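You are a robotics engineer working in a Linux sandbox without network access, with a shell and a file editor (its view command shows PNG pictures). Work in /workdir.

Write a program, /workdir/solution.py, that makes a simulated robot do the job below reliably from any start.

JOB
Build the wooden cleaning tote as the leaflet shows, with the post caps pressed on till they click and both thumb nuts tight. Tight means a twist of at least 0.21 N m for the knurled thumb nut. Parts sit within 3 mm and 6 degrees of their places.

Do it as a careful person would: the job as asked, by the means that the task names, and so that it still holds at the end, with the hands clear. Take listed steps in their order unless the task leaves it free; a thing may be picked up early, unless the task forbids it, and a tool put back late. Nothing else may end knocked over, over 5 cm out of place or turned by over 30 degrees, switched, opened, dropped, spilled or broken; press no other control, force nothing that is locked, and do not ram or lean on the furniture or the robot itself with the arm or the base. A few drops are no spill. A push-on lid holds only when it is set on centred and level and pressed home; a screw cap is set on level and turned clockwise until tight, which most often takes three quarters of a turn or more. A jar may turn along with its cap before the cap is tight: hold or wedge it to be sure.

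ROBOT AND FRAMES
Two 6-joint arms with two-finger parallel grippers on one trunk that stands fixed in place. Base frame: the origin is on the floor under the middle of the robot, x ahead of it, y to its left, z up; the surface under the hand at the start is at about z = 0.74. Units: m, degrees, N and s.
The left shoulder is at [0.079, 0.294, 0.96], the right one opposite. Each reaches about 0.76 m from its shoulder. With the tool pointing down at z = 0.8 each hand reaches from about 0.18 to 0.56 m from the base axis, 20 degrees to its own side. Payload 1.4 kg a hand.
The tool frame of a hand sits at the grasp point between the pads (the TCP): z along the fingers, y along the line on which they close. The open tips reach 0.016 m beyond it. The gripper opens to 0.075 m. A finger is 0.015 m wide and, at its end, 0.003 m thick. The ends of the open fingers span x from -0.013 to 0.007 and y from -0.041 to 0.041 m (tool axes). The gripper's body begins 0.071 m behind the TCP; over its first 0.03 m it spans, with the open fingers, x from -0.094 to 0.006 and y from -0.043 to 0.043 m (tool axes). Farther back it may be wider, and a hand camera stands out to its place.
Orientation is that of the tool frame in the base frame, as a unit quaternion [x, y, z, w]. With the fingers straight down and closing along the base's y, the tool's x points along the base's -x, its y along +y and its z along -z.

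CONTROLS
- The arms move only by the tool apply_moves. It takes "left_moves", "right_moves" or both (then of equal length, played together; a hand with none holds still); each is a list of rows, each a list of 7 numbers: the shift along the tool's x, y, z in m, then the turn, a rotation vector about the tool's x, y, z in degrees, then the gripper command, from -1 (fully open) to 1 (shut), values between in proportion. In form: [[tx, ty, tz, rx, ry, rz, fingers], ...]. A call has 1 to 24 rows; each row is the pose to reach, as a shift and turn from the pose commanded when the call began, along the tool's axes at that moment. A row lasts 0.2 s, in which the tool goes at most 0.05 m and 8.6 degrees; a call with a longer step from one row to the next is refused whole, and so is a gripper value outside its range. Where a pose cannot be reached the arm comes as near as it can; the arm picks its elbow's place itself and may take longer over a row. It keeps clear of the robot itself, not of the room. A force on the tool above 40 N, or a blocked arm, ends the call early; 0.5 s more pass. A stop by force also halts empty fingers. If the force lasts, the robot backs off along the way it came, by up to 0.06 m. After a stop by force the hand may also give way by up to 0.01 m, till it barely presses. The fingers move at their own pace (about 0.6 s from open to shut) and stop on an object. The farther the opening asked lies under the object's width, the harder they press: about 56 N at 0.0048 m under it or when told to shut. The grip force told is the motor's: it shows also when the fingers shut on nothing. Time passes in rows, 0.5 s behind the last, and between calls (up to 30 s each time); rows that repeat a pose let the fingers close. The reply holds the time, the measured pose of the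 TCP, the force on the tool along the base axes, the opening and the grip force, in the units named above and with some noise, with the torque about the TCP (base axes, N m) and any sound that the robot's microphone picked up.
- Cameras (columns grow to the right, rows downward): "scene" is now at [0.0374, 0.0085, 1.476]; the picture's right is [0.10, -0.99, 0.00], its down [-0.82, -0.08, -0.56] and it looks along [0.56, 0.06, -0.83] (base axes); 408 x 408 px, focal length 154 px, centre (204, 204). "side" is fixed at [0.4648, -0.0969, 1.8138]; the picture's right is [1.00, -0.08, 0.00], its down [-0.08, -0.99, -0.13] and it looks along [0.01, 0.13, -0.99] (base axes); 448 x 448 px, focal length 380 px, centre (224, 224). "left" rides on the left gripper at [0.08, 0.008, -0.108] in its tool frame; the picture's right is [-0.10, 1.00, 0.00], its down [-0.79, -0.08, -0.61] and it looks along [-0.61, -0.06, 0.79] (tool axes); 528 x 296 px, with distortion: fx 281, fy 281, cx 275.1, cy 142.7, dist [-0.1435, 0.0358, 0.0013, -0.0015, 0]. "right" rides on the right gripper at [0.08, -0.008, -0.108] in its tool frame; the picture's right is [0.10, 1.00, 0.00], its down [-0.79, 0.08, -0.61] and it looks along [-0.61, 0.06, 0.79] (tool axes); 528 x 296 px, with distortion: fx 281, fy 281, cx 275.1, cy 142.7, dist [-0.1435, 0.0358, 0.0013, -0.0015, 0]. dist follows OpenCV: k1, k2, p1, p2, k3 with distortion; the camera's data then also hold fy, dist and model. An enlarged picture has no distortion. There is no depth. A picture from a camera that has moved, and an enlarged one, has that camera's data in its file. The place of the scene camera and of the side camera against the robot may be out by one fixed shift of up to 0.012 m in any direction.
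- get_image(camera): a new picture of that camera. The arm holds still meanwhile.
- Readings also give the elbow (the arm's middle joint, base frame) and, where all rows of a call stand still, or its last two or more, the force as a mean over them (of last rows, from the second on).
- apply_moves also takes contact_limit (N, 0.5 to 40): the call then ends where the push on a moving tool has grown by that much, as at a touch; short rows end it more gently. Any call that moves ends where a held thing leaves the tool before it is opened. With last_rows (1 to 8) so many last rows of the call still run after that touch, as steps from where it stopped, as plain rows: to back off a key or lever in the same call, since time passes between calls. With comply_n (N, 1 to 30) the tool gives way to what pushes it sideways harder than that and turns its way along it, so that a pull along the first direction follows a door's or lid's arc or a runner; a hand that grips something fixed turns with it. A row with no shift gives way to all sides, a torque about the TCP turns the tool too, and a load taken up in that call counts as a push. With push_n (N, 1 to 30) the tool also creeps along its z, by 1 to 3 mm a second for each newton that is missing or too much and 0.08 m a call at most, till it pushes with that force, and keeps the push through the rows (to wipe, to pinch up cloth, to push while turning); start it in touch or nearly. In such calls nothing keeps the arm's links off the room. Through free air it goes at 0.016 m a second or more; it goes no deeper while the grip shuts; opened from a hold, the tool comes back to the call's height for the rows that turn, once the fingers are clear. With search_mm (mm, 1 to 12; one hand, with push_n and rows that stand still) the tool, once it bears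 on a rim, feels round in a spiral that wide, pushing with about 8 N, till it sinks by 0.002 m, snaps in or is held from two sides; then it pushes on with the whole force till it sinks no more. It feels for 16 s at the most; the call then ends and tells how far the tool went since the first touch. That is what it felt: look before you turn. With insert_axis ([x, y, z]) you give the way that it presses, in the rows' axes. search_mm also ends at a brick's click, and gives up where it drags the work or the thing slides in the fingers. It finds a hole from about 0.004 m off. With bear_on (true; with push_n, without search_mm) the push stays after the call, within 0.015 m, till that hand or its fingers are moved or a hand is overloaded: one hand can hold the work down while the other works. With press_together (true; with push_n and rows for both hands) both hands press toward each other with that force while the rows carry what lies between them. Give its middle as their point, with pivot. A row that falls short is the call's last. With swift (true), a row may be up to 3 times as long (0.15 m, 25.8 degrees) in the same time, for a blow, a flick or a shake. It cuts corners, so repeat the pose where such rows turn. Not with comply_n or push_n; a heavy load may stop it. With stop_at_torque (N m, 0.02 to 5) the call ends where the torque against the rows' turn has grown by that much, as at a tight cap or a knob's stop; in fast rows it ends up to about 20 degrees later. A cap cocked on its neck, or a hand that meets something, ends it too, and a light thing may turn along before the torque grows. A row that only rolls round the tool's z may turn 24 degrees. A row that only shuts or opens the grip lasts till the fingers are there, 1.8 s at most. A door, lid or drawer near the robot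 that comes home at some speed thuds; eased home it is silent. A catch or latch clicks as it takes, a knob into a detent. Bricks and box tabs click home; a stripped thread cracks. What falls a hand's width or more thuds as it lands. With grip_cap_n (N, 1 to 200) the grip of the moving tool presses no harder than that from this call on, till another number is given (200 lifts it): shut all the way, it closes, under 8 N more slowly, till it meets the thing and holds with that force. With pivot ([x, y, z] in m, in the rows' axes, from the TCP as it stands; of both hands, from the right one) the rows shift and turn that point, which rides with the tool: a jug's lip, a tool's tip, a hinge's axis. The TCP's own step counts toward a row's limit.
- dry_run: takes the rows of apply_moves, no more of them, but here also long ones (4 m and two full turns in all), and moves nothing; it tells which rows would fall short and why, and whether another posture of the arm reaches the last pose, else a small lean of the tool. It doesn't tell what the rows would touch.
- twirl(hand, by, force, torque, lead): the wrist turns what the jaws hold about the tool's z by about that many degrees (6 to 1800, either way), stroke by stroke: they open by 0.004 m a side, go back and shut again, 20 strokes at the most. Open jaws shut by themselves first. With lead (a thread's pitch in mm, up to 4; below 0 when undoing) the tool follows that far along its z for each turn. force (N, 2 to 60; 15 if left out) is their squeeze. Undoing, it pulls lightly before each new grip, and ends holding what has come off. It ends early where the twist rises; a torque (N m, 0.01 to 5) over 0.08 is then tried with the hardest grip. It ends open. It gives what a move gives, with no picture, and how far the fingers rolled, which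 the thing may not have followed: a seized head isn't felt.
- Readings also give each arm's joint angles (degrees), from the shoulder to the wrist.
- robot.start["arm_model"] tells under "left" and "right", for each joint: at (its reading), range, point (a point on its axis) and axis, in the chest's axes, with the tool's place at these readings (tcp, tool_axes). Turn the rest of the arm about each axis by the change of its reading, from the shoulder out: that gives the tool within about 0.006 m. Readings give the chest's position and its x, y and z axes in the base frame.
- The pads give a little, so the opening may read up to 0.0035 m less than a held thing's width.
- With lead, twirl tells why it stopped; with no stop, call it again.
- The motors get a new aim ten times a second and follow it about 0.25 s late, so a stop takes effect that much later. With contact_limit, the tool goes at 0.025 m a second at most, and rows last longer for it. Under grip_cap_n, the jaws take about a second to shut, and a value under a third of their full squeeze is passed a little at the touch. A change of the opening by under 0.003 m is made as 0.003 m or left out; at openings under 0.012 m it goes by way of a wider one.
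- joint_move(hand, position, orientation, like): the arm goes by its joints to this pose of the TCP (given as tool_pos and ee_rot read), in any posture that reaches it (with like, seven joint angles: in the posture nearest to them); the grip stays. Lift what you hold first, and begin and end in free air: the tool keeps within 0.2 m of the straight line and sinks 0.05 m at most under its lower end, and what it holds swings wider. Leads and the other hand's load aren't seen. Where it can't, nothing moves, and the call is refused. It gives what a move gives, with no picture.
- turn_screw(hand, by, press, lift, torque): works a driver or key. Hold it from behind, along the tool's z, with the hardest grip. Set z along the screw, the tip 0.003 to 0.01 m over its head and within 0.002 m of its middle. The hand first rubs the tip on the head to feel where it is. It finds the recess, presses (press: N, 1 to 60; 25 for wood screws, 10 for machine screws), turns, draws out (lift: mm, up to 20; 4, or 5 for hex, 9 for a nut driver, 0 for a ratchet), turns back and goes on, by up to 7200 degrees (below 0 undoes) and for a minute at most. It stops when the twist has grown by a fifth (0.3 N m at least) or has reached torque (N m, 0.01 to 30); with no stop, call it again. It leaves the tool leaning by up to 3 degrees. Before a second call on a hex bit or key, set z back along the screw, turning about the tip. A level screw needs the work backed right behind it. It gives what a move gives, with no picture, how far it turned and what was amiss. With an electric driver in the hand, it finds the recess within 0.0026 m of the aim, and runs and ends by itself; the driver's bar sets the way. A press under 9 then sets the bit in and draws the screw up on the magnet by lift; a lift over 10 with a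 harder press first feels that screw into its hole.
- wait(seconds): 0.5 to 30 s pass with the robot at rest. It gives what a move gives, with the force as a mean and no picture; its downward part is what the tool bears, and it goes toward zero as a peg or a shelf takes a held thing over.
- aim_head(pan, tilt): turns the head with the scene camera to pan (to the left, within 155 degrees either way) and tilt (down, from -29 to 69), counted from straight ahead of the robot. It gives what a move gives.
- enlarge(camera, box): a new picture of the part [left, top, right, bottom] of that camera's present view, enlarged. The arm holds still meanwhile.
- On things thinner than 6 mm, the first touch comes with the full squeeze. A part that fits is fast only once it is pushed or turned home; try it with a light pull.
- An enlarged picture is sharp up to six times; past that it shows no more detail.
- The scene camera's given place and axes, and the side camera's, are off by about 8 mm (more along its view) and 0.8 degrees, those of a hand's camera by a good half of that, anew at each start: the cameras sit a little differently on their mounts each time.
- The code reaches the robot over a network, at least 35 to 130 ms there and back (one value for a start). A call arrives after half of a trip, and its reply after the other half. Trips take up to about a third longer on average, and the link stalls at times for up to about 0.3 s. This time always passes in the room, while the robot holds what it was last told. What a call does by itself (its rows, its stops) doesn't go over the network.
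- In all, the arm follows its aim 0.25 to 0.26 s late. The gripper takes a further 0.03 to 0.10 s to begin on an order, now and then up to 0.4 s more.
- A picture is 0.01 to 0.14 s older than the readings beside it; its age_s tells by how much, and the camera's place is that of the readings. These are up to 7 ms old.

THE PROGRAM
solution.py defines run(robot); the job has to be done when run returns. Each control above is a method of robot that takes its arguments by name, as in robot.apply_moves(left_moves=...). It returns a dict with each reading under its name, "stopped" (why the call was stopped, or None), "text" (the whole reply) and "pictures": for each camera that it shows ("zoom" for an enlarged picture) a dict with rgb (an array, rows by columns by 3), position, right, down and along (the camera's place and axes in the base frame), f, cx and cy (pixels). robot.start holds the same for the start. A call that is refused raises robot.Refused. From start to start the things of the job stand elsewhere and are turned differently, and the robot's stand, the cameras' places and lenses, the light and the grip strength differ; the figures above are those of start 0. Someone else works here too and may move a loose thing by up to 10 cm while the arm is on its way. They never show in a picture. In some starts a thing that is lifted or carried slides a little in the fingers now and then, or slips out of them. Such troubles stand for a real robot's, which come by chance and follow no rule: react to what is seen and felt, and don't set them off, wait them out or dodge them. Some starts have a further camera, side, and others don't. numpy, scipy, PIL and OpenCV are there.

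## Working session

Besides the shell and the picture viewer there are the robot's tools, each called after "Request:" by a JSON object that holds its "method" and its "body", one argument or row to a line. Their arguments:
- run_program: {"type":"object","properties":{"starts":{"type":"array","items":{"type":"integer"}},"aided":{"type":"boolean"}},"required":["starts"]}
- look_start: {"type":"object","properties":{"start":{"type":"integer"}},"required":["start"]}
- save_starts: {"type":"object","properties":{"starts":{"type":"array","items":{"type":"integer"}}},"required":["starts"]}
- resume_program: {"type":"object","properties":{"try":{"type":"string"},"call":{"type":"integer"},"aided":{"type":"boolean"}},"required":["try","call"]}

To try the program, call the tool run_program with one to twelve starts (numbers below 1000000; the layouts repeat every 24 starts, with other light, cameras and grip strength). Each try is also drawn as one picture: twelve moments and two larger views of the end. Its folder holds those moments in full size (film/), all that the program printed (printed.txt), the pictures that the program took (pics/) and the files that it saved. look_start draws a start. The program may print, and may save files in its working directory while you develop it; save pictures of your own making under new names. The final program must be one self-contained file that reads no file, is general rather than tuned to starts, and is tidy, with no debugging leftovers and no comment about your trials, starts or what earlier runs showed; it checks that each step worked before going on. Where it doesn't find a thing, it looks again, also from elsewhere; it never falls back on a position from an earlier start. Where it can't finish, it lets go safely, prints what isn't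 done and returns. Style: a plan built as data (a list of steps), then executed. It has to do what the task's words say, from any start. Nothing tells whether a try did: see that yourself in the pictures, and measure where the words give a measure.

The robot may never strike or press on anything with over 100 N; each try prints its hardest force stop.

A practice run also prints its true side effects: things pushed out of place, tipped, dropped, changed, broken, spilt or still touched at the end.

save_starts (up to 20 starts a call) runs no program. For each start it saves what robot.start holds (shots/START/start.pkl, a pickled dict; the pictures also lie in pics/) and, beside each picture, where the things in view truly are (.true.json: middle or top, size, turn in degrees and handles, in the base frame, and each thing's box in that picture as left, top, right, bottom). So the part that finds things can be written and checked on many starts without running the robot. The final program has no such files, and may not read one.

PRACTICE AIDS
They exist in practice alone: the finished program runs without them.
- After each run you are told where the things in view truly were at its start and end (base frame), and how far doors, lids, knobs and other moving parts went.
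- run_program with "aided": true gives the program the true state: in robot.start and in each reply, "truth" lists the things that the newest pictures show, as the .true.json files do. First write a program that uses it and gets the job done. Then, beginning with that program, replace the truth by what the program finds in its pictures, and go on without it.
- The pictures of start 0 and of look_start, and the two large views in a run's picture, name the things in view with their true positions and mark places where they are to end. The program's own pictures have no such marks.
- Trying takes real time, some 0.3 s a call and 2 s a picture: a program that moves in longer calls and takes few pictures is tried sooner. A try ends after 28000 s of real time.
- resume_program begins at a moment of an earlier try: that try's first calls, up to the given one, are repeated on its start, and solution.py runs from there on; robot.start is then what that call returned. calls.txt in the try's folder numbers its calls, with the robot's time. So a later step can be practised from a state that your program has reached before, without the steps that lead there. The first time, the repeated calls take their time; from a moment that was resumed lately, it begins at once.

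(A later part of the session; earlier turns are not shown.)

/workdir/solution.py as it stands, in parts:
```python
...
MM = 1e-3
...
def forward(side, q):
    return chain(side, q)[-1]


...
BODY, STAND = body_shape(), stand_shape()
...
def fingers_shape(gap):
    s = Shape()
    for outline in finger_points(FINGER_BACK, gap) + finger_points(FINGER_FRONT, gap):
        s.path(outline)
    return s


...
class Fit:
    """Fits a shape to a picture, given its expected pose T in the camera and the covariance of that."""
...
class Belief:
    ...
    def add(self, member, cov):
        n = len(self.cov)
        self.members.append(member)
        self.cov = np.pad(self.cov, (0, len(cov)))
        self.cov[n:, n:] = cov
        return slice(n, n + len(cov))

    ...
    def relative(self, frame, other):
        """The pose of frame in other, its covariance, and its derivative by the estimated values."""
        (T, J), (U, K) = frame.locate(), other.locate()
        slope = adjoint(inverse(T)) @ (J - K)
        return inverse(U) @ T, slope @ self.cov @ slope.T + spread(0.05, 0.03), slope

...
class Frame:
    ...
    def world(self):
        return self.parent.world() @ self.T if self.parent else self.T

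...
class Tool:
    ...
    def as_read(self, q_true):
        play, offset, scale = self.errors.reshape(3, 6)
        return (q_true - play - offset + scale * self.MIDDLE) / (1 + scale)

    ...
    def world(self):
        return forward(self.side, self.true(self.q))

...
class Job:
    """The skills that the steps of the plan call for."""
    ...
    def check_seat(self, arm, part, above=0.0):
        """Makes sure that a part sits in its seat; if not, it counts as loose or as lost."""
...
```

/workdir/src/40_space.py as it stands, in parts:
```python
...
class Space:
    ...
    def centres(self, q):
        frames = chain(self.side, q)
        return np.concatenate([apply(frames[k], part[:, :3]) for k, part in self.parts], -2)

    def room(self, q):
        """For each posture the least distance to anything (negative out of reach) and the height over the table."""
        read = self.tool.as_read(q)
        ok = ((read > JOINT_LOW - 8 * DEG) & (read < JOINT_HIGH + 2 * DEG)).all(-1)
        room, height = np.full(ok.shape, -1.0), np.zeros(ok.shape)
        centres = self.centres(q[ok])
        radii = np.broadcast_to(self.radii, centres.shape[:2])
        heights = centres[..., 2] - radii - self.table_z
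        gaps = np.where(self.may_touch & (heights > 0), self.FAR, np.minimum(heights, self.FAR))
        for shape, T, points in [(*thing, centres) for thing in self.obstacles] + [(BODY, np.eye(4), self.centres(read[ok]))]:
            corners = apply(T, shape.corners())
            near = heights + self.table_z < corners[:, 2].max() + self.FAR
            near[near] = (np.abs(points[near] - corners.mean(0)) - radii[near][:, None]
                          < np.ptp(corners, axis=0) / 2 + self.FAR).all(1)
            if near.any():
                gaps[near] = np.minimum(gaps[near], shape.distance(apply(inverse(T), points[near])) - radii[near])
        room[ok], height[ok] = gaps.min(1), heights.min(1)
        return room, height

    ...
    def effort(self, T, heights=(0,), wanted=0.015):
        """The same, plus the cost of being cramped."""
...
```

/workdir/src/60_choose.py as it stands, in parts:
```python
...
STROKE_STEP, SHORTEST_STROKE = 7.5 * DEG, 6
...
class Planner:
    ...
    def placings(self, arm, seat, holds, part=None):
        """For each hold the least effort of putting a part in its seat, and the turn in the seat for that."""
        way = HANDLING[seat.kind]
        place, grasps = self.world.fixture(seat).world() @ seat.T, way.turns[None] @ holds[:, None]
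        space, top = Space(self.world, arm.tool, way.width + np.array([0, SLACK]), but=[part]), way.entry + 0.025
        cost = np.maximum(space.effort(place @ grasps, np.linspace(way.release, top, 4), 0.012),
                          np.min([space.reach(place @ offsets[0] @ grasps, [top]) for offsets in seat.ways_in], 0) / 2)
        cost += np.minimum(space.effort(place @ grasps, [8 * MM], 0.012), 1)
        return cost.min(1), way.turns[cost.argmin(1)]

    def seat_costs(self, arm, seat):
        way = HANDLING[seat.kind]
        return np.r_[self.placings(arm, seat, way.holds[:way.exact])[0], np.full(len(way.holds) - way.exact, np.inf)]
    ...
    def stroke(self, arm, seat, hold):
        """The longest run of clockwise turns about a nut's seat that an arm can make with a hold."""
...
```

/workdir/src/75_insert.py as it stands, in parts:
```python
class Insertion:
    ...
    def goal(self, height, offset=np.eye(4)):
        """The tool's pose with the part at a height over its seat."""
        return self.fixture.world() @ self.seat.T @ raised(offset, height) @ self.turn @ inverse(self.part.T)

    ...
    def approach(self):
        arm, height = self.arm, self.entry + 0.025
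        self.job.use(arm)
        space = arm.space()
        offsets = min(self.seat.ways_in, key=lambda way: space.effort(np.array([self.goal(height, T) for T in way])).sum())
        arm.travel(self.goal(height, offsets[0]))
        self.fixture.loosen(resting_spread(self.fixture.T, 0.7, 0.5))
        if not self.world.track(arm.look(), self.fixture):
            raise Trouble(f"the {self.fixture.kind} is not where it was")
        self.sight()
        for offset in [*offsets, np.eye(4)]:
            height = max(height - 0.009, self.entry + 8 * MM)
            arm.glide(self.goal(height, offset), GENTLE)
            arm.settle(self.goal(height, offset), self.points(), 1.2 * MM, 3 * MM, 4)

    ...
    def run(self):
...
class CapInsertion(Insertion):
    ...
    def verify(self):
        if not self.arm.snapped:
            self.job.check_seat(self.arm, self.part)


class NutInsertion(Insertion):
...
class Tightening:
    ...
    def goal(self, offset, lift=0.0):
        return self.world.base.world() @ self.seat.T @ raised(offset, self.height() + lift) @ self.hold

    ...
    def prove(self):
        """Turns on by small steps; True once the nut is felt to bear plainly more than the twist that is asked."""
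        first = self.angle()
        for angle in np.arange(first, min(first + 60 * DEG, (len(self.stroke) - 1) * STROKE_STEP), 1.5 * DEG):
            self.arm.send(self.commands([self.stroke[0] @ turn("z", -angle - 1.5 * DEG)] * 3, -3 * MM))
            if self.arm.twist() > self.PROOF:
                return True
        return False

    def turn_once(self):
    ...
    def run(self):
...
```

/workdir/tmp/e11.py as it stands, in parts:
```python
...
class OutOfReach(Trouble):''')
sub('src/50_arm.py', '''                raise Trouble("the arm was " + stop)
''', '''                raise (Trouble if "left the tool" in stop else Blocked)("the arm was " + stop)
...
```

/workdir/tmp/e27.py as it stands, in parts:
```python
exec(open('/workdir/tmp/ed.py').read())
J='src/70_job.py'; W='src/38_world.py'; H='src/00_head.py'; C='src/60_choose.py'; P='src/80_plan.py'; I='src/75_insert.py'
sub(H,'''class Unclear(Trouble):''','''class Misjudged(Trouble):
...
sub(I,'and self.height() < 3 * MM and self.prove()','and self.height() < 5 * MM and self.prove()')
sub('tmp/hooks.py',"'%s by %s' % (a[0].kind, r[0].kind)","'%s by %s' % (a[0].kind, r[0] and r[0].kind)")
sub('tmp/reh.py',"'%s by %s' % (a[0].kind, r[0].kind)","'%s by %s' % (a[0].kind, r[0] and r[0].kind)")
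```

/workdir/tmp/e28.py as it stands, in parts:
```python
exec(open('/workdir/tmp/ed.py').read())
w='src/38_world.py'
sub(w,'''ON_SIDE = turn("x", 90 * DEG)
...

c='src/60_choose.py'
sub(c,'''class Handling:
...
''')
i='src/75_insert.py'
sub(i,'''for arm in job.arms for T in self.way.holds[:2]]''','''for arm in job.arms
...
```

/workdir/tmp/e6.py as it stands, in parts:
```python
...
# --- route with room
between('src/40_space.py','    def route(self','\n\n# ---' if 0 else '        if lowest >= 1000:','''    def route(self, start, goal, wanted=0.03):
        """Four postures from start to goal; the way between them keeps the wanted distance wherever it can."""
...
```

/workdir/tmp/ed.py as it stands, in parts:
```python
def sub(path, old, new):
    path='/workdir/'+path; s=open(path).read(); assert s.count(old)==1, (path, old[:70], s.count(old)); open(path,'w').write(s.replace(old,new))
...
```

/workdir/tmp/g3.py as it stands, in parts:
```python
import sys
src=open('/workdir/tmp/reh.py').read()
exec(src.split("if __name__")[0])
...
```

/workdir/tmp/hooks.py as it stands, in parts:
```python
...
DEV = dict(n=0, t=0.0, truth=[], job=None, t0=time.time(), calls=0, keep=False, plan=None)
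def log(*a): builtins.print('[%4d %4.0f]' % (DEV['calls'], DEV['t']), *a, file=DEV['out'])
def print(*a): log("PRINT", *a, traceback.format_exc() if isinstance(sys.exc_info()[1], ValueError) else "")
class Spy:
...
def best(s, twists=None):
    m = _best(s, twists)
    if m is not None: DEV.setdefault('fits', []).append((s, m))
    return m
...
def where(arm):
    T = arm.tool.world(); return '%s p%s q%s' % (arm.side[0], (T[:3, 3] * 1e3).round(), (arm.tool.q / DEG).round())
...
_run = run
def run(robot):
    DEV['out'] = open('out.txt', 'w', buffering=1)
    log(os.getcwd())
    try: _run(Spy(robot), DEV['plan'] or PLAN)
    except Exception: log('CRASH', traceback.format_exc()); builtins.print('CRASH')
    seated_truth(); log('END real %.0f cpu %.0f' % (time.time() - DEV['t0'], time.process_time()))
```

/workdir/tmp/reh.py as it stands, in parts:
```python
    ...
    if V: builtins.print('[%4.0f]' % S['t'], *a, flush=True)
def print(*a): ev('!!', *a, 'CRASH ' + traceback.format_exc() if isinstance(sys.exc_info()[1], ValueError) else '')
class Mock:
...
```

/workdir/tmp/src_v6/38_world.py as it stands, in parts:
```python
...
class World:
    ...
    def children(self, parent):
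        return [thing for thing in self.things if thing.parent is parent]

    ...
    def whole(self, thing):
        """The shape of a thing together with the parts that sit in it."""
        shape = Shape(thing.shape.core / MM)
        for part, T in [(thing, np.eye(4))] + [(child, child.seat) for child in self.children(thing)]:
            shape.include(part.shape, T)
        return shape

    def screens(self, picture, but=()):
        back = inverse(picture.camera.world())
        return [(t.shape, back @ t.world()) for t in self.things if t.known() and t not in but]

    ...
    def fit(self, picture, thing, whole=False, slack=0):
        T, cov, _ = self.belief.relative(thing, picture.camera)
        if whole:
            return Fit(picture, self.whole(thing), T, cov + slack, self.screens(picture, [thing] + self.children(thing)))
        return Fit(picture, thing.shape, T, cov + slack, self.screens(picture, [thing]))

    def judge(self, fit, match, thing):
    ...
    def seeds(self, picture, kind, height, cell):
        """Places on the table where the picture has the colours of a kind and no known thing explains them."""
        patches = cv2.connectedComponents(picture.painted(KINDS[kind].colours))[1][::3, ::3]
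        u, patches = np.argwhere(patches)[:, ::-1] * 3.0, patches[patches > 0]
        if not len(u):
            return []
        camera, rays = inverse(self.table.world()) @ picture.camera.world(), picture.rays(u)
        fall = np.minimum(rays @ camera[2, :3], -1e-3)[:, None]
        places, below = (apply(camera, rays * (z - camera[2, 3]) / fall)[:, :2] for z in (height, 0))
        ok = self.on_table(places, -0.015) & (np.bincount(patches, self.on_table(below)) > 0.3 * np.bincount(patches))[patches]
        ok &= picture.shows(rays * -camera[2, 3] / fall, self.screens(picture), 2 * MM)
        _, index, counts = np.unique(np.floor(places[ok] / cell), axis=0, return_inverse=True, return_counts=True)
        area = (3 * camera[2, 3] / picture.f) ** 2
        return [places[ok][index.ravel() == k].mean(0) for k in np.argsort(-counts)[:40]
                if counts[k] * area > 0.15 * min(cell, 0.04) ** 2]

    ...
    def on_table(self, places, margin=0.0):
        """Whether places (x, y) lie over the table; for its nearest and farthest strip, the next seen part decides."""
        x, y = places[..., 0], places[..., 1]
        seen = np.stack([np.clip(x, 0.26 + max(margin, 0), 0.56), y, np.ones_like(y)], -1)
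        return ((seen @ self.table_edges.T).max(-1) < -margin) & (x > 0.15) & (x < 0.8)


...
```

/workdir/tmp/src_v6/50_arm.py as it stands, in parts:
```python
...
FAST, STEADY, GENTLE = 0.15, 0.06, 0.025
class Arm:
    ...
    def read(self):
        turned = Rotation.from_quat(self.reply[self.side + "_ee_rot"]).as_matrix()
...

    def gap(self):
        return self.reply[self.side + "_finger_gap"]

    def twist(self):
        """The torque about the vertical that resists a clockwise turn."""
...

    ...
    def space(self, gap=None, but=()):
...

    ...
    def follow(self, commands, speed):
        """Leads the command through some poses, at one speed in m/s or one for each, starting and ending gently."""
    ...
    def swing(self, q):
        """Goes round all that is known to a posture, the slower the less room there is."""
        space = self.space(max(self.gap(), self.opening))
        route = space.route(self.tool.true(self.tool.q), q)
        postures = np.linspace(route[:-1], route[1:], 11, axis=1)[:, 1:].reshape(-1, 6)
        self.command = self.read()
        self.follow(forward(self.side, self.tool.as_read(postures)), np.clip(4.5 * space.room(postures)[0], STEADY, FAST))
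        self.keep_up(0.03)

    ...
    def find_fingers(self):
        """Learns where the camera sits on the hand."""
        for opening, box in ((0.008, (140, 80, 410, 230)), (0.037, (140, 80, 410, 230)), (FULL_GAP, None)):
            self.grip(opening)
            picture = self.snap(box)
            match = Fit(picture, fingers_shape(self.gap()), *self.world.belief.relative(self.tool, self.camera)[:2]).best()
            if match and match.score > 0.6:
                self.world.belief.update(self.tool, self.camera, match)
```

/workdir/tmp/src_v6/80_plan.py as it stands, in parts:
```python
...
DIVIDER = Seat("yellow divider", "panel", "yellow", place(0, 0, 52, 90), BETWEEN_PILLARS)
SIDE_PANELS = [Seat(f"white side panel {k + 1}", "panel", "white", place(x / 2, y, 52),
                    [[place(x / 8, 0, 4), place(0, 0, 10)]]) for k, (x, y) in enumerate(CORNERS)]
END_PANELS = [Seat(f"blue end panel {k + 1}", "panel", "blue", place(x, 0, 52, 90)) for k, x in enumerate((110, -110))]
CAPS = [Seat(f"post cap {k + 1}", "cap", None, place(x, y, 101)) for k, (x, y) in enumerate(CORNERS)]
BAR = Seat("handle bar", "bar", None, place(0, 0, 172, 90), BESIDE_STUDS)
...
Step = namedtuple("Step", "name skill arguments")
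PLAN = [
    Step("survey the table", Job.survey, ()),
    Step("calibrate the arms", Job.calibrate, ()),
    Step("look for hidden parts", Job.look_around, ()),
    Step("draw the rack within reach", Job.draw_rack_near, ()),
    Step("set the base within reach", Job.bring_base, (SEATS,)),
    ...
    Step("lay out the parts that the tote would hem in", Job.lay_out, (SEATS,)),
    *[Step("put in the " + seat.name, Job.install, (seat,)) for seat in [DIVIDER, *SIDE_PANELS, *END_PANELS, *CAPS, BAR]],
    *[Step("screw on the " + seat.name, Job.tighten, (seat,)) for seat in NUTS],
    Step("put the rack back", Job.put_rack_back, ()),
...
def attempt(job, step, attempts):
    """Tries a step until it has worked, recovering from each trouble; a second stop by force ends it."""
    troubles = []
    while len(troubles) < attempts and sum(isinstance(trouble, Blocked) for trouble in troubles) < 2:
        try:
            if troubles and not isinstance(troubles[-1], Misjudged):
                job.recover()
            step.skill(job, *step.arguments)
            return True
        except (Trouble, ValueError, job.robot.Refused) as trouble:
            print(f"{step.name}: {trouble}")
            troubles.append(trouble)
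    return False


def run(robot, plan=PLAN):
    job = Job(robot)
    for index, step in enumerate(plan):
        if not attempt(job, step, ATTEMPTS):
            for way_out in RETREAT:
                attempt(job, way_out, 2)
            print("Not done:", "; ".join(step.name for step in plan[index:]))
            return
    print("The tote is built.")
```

```bash
cd /workdir; python3 - <<'E'
exec(open('/workdir/tmp/ed.py').read())
sub('src/60_choose.py','''        cost += np.minimum(space.effort(place @ grasps, [8 * MM], 0.012), 1)
''','''        cost += np.minimum(space.effort(place @ grasps, [8 * MM], 0.012), 1)
        if seat.kind == "nut":
            spans = np.array([[len(self.stroke(arm, seat, T))] for T in holds])
            cost += np.where(spans < SHORTEST_STROKE, np.inf, 0.4 * np.maximum(2 * SHORTEST_STROKE - spans, 0))
''')
sub('src/38_world.py','''        if whole:
            return Fit(picture, self.whole(thing), T, cov + slack, self.screens(picture, [thing] + self.children(thing)))
        return Fit(picture, thing.shape, T, cov + slack, self.screens(picture, [thing]))
''','''        shape, own = (self.whole(thing), self.children(thing)) if whole else (thing.shape, [])
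        return Fit(picture, shape, T, cov + slack, self.screens(picture, [thing, *own]))
''')
sub('src/38_world.py','''        ok = self.on_table(places, -0.015) & (np.bincount(patches, self.on_table(below)) > 0.3 * np.bincount(patches))[patches]
''','''        on_top = np.bincount(patches, self.on_table(below)) > 0.3 * np.bincount(patches)
        ok = self.on_table(places, -0.015) & on_top[patches]
''')
sub('src/40_space.py','''        for shape, T, points in [(*thing, centres) for thing in self.obstacles] + [(BODY, np.eye(4), self.centres(read[ok]))]:
''','''        body = (BODY, np.eye(4), self.centres(read[ok]))
        for shape, T, points in [(*thing, centres) for thing in self.obstacles] + [body]:
''')
sub('src/50_arm.py','''        self.follow(forward(self.side, self.tool.as_read(postures)), np.clip(4.5 * space.room(postures)[0], STEADY, FAST))
''','''        speeds = np.clip(4.5 * space.room(postures)[0], STEADY, FAST)
        self.follow(forward(self.side, self.tool.as_read(postures)), speeds)
''')
sub('src/50_arm.py','''            match = Fit(picture, fingers_shape(self.gap()), *self.world.belief.relative(self.tool, self.camera)[:2]).best()
''','''            T, cov, _ = self.world.belief.relative(self.tool, self.camera)
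            match = Fit(picture, fingers_shape(self.gap()), T, cov).best()
''')
sub('src/75_insert.py','''        space = arm.space()
        offsets = min(self.seat.ways_in, key=lambda way: space.effort(np.array([self.goal(height, T) for T in way])).sum())
''','''        efforts = [arm.space().effort(np.array([self.goal(height, T) for T in way])).sum() for way in self.seat.ways_in]
        offsets = self.seat.ways_in[np.argmin(efforts)]
''')
sub('src/80_plan.py','''    *[Step("put in the " + seat.name, Job.install, (seat,)) for seat in [DIVIDER, *SIDE_PANELS, *END_PANELS, *CAPS, BAR]],
''','''    *[Step("put in the " + seat.name, Job.install, (seat,)) for seat in [DIVIDER, *SIDE_PANELS, *END_PANELS]],
    *[Step("press on the " + seat.name, Job.install, (seat,)) for seat in CAPS],
    Step("lay on the " + BAR.name, Job.install, (BAR,)),
''')
sub('src/80_plan.py','except (Trouble, ValueError, job.robot.Refused) as trouble:','except Exception as trouble:')
sub('src/80_plan.py','''def run(robot, plan=PLAN):
    job = Job(robot)
    for index, step in enumerate(plan):''','''def run(robot):
    job = Job(robot)
    for index, step in enumerate(PLAN):''')
sub('src/80_plan.py','for step in plan[index:]','for step in PLAN[index:]')
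sub('src/75_insert.py','''            if self.arm.twist() > self.PROOF:
                return True
''','''            if self.arm.twist() > self.PROOF:
                print(f"The {self.seat.name} bears {self.arm.twist():.2f} N m.")
                return True
''')
sub('src/75_insert.py','''        if not self.arm.snapped:
            self.job.check_seat(self.arm, self.part)
''','''        if not self.arm.snapped:
            self.job.check_seat(self.arm, self.part)
            print(f"The {self.seat.name} holds fast in its seat, though no click was heard.")
''')
sub('tmp/hooks.py','''if isinstance(sys.exc_info()[1], ValueError) else "")''','''if sys.exc_info()[1] and not isinstance(sys.exc_info()[1], Trouble) else "")''')
sub('tmp/hooks.py','''    try: _run(Spy(robot), DEV['plan'] or PLAN)''','''    if DEV['plan']: PLAN[:] = DEV['plan']
    try: _run(Spy(robot))''')
sub('tmp/reh.py','''if isinstance(sys.exc_info()[1], ValueError) else '')''','''if sys.exc_info()[1] and not isinstance(sys.exc_info()[1], Trouble) else '')''')
E
awk 'length>120{print FILENAME": "FNR": "length}' src/*.py; ./build.sh; python3 -m pyflakes solution.py 2>&1 | head; python3 - <<'E'
import ast,re,collections
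s=open('/workdir/solution.py').read(); t=ast.parse(s)
names=collections.Counter(re.findall(r'[A-Za-z_]\w*',s))
defs=set()
for n in ast.walk(t):
    if isinstance(n,(ast.FunctionDef,ast.ClassDef)): defs.add(n.name)
    if isinstance(n,ast.Name) and isinstance(n.ctx,ast.Store): defs.add(n.id)
    if isinstance(n,ast.Attribute) and isinstance(n.ctx,ast.Store): defs.add(n.attr)
    if isinstance(n,ast.alias): defs.add(n.asname or n.name)
print('once:',[d for d in defs if names[d]<2])
for f in ast.walk(t):
    if isinstance(f,ast.FunctionDef):
        st={n.id for n in ast.walk(f) if isinstance(n,ast.Name) and isinstance(n.ctx,ast.Store)}|{a.arg for a in f.args.args}
        ld={n.id for n in ast.walk(f) if isinstance(n,ast.Name) and isinstance(n.ctx,ast.Load)}
        if st-ld-{'_','self'}: print(f.name,st-ld-{'_','self'})
E
cat tmp/reh_a.txt tmp/reh_b.txt | cut -c1-160
```

```text
built 2615
python3.13: No module named pyflakes
once: []
57 OK   t 883 cpu 29 maxcost 9.3 putdowns 3 hauls ['r', 'b', 'r'] strokes ['31', '30']
42 OK   t 1012 cpu 34 maxcost 2.0 putdowns 6 hauls ['r', 'b', 'r'] strokes ['30', '32']
57:1 OK   t 894 cpu 32 maxcost 3.3 putdowns 4 hauls ['r', 'b', 'r'] strokes ['30', '31']
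42:1 OK   t 1032 cpu 43 maxcost 1.6 putdowns 5 hauls ['r', 'b', 'b', 'r'] strokes ['31', '32']
         short left [ 158.  408. 1545.] [-131.  -16.   60.  261.  -12. -133.]
      !! set the base within reach: the arm is at the end of its reach 
```

```bash
cd /workdir; cat tmp/reh_a.txt | cut -c1-250 | tail -50; echo ------; cat tmp/reh_b.txt | cut -c1-250 | tail -50; ps aux | grep reh.py | head
```

```text
57 OK   t 883 cpu 29 maxcost 9.3 putdowns 3 hauls ['r', 'b', 'r'] strokes ['31', '30']
42 OK   t 1012 cpu 34 maxcost 2.0 putdowns 6 hauls ['r', 'b', 'r'] strokes ['30', '32']
43 OK   t 1027 cpu 28 maxcost 1.6 putdowns 8 hauls ['r', 'b', 'r'] strokes ['25', '30']
------
57:1 OK   t 894 cpu 32 maxcost 3.3 putdowns 4 hauls ['r', 'b', 'r'] strokes ['30', '31']
42:1 OK   t 1032 cpu 43 maxcost 1.6 putdowns 5 hauls ['r', 'b', 'b', 'r'] strokes ['31', '32']
         short left [ 158.  408. 1545.] [-131.  -16.   60.  261.  -12. -133.]
      !! set the base within reach: the arm is at the end of its reach 
43:1 OK   t 1007 cpu 27 maxcost 2.3 putdowns 6 hauls ['r', 'b', 'r'] strokes ['24', '31']
agent    14926  0.0  0.0   4320  2644 ?        S    13:20   0:00 grep reh.py
```

```bash
cd /workdir; wc -l src/*; cat tmp/reh.py
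```

```text
   131 src/00_head.py
    65 src/10_kin.py
   242 src/20_shapes.py
   227 src/30_vision.py
   117 src/35_filter.py
   307 src/38_world.py
   132 src/40_space.py
   186 src/50_arm.py
   416 src/60_choose.py
   423 src/70_job.py
   301 src/75_insert.py
    68 src/80_plan.py
  2615 total
"""offline rehearsal of the planner: perfect kinematic robot, no vision. usage: reh.py [-v] layout[:seed] ..."""
exec(open('/workdir/tmp/off.py').read())
import traceback, builtins
V = '-v' in sys.argv
S = dict(t=0.0, ev=[], job=None)
def ev(*a):
    S['ev'].append(' '.join(map(str, a)))
    if V: builtins.print('[%4.0f]' % S['t'], *a, flush=True)
def print(*a): ev('!!', *a, 'CRASH ' + traceback.format_exc() if sys.exc_info()[1] and not isinstance(sys.exc_info()[1], Trouble) else '')
class Mock:
    class Refused(Exception): pass
    def __init__(s):
        s.start = pickle.load(open('/workdir/shots/0/start.pkl', 'rb'))
        s.rep = {k: v for k, v in s.start.items() if k != 'pictures'}; s.rep.update(text='', stopped=None)
    def apply_moves(s, left_moves=None, right_moves=None, **k):
        side, rows = ('left', left_moves) if left_moves else ('right', right_moves)
        arm = [a for a in S['job'].arms if a.side == side][0]
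        rep = s.rep = dict(s.rep); rep['text'] = ''
        T = arm.read()
        for r in rows:
            N = arm.command @ from_twist(np.r_[r[:3], np.array(r[3:6]) * DEG]); q = backward(side, N); S['t'] += .2
            if not np.isfinite(q).all() or (q < JOINT_LOW - 9 * DEG).any() or (q > JOINT_HIGH + 3 * DEG).any():
                rep['text'] = 'out of reach'; ev('   short', side, (N[:3, 3] * 1e3).round(), (q / DEG).round()); break
            T = N
        S['t'] += .6
        sp = Space(S['job'].world, arm.tool, arm.gap()); c = sp.centres(backward(side, T)); d = (BODY.distance(c) - sp.radii).min()
        if d < 0: ev('   body %.0f' % (d * 1e3), side)
        rep[side + '_tool_pos'] = list(T[:3, 3]); rep[side + '_ee_rot'] = list(Rotation.from_matrix(T[:3, :3]).as_quat())
        rep[side + '_finger_gap'] = arm.opening or S.get('width', .024)
        return rep
    def aim_head(s, **k): pass
Arm.look = lambda s, *a: None
Arm.find_fingers = lambda s: None
World.observe = World.track = lambda s, *a, **k: True
World.find_lost = World.turned_over = lambda s, *a: None
Job.survey = lambda s: s.use(None)
Job.look_around = lambda s: None
Insertion.holds_fast = lambda s: True
CapInsertion.put_in = lambda s: s.lower(1.5 * MM, 1) or True
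_hand = Insertion.hand_over
def turn_once(s):
    s.arm.grip(0); s.arm.send(s.commands(s.stroke, -3 * MM)); s.arm.grip(s.way.opening); ev('   stroke', len(s.stroke)); return True
Tightening.turn_once = turn_once
_seize = Job.seize
def seize(s, arm, thing, *a):
    S['width'] = HANDLING[thing.kind].width if thing.kind in HANDLING else .012
    _seize(s, arm, thing, *a)
Job.seize = seize
def traced(cls, name, show):
    fn = getattr(cls, name)
    def w(s, *a, **k):
        t = time.process_time(); r = fn(s, *a, **k); x = show(s, a, r)
        if x: ev('  ', name, x, '(%.1f)' % (time.process_time() - t))
        return r
    setattr(cls, name, w)
traced(Planner, 'supply', lambda s, a, r: '%s %.1f %s %s %s' % (a[0].kind, r[0].cost, r[0].arm and r[0].arm.side, r[0].thing and (r[0].thing.world()[:2, 3] * 1e3).round(), '' if r[1] is None else 'FERRY %s' % (r[1][:2, 3] * 1e3).round()))
traced(Job, 'put_down', lambda s, a, r: '%s up %.2f %s' % ((a[1][:2, 3] * 1e3).round(), a[1][2, 2], a[0].side))
traced(Planner, 'ferry', lambda s, a, r: r[0].arm and a[0].T[2, 2] < .5 and 'cost %.1f pick tilt %.0f' % (r[0].cost, np.arccos(-(a[0].world() @ r[0].grasp)[2, 2]) / DEG))
traced(Planner, 'hindrance', lambda s, a, r: '%s by %s' % (a[0].kind, r[0] and r[0].kind))
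traced(Planner, 'hemmed_in', lambda s, a, r: [(t.kind, (t.world()[:2, 3] * 1e3).round()) for t in r])
traced(Planner, 'best_haul', lambda s, a, r: '%s %.1f %s %s -> %s turn %.0f blockers %s' % (a[0].kind, r.cost, r.arm.side, (r.path[0][:2, 3] * 1e3).round(), (r.path[-1][:2, 3] * 1e3).round(), wrap(heading(r.path[-1]) - heading(r.path[0])) / DEG, [t.kind for t in r.blockers]))
_init = Job.__init__
def layout(W, n, seed):
    rng = np.random.default_rng(seed); D = pickle.load(open(f'/workdir/tmp/W{n}.pkl', 'rb')); W.table_edges = D[-1]
    G = np.eye(4)
    if seed:
        G = shift(.45 + rng.uniform(-.02, .02), rng.uniform(-.03, .03)) @ turn('z', rng.uniform(-4, 4) * DEG) @ shift(-.45)
    for t, (k, T, c, ok, _) in zip(W.things, D[:-1]):
        t.colour = c
        if k == 'panel': continue
        if ok: t.attach(W.table, G @ T, spread(1, 1))
    for t, c in zip(W.all('panel'), 'white blue white white yellow blue white'.split()):
        if sorted(str(p.colour) for p in W.all('panel')) != sorted('white blue white white yellow blue white'.split()): 
            for t, c in zip(W.all('panel'), 'white blue white white yellow blue white'.split()): t.colour = c
    def free(t, T, m):
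        g = Ground([footprint(o) for o in W.things if o.known() and o is not t and o.kind != 'stand'], W.table_edges)
        return g.clearance(outline(t.shape, T)) > m and T[0, 3] > .18 and T[0, 3] < .66
    for t in W.things:
        if t.parent is None and t.kind in HANDLING:
            while True:
                T = shift(rng.uniform(.2, .6), rng.uniform(-.4, .4)) @ KINDS[t.kind].rests[0].T
                if free(t, T, .03): t.attach(W.table, T, spread(1, 1)); break
        elif seed and t.parent is W.table and t.kind in HANDLING:
            for _ in range(20):
                T = shift(*rng.uniform(-.04, .04, 2)) @ t.T @ turn('z', rng.uniform(-1, 1))
                if free(t, T, .022): t.T = T; break
def init(s, robot):
    _init(s, robot); S['job'] = s; layout(s.world, *S['which']); rng = np.random.default_rng(S['which'][1] + 1000 * S['which'][0])
    for a in s.arms: a.tool.errors[6:12] = rng.normal(size=6) * Tool.OFFSET * .9
Job.__init__ = init
_attempt = attempt
def attempt(job, step, n):
    if V: ev(step.name)
    step = step._replace(skill=getattr(Job, step.skill.__name__, Job.survey))
    return _attempt(job, step, min(n, 6))
if __name__ == '__main__':
  for a in sys.argv[1:]:
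    if a[0] == '-': continue
    S.update(t=0.0, ev=[], which=(int(a.split(':')[0]), int((a + ':0').split(':')[1]))); t0 = time.process_time()
    try: run(Mock())
    except Exception: ev('!! CRASH', traceback.format_exc())
    E = S['ev']; costs = [float(e.split()[2]) for e in E if e.split()[0] == 'supply']
    builtins.print(a, 'OK  ' if any('is built' in e for e in E) else 'FAIL', 't %.0f cpu %.0f' % (S['t'], time.process_time() - t0), 'maxcost %.1f' % max(costs or [0]), 'putdowns', sum('put_down' in e for e in E), 'hauls', [e.split()[1][0] for e in E if 'best_haul' in e], 'strokes', [e.split()[1] for e in E if 'stroke ' in e], flush=True)
    last = None
    for e in E:
        if ('!!' in e and 'is built' not in e or 'short' in e or 'body' in e) and not V and e[:9] + e[-12:] != last: builtins.print('     ', e[:140] if 'CRASH' not in e else e, flush=True); last = e[:9] + e[-12:]
```

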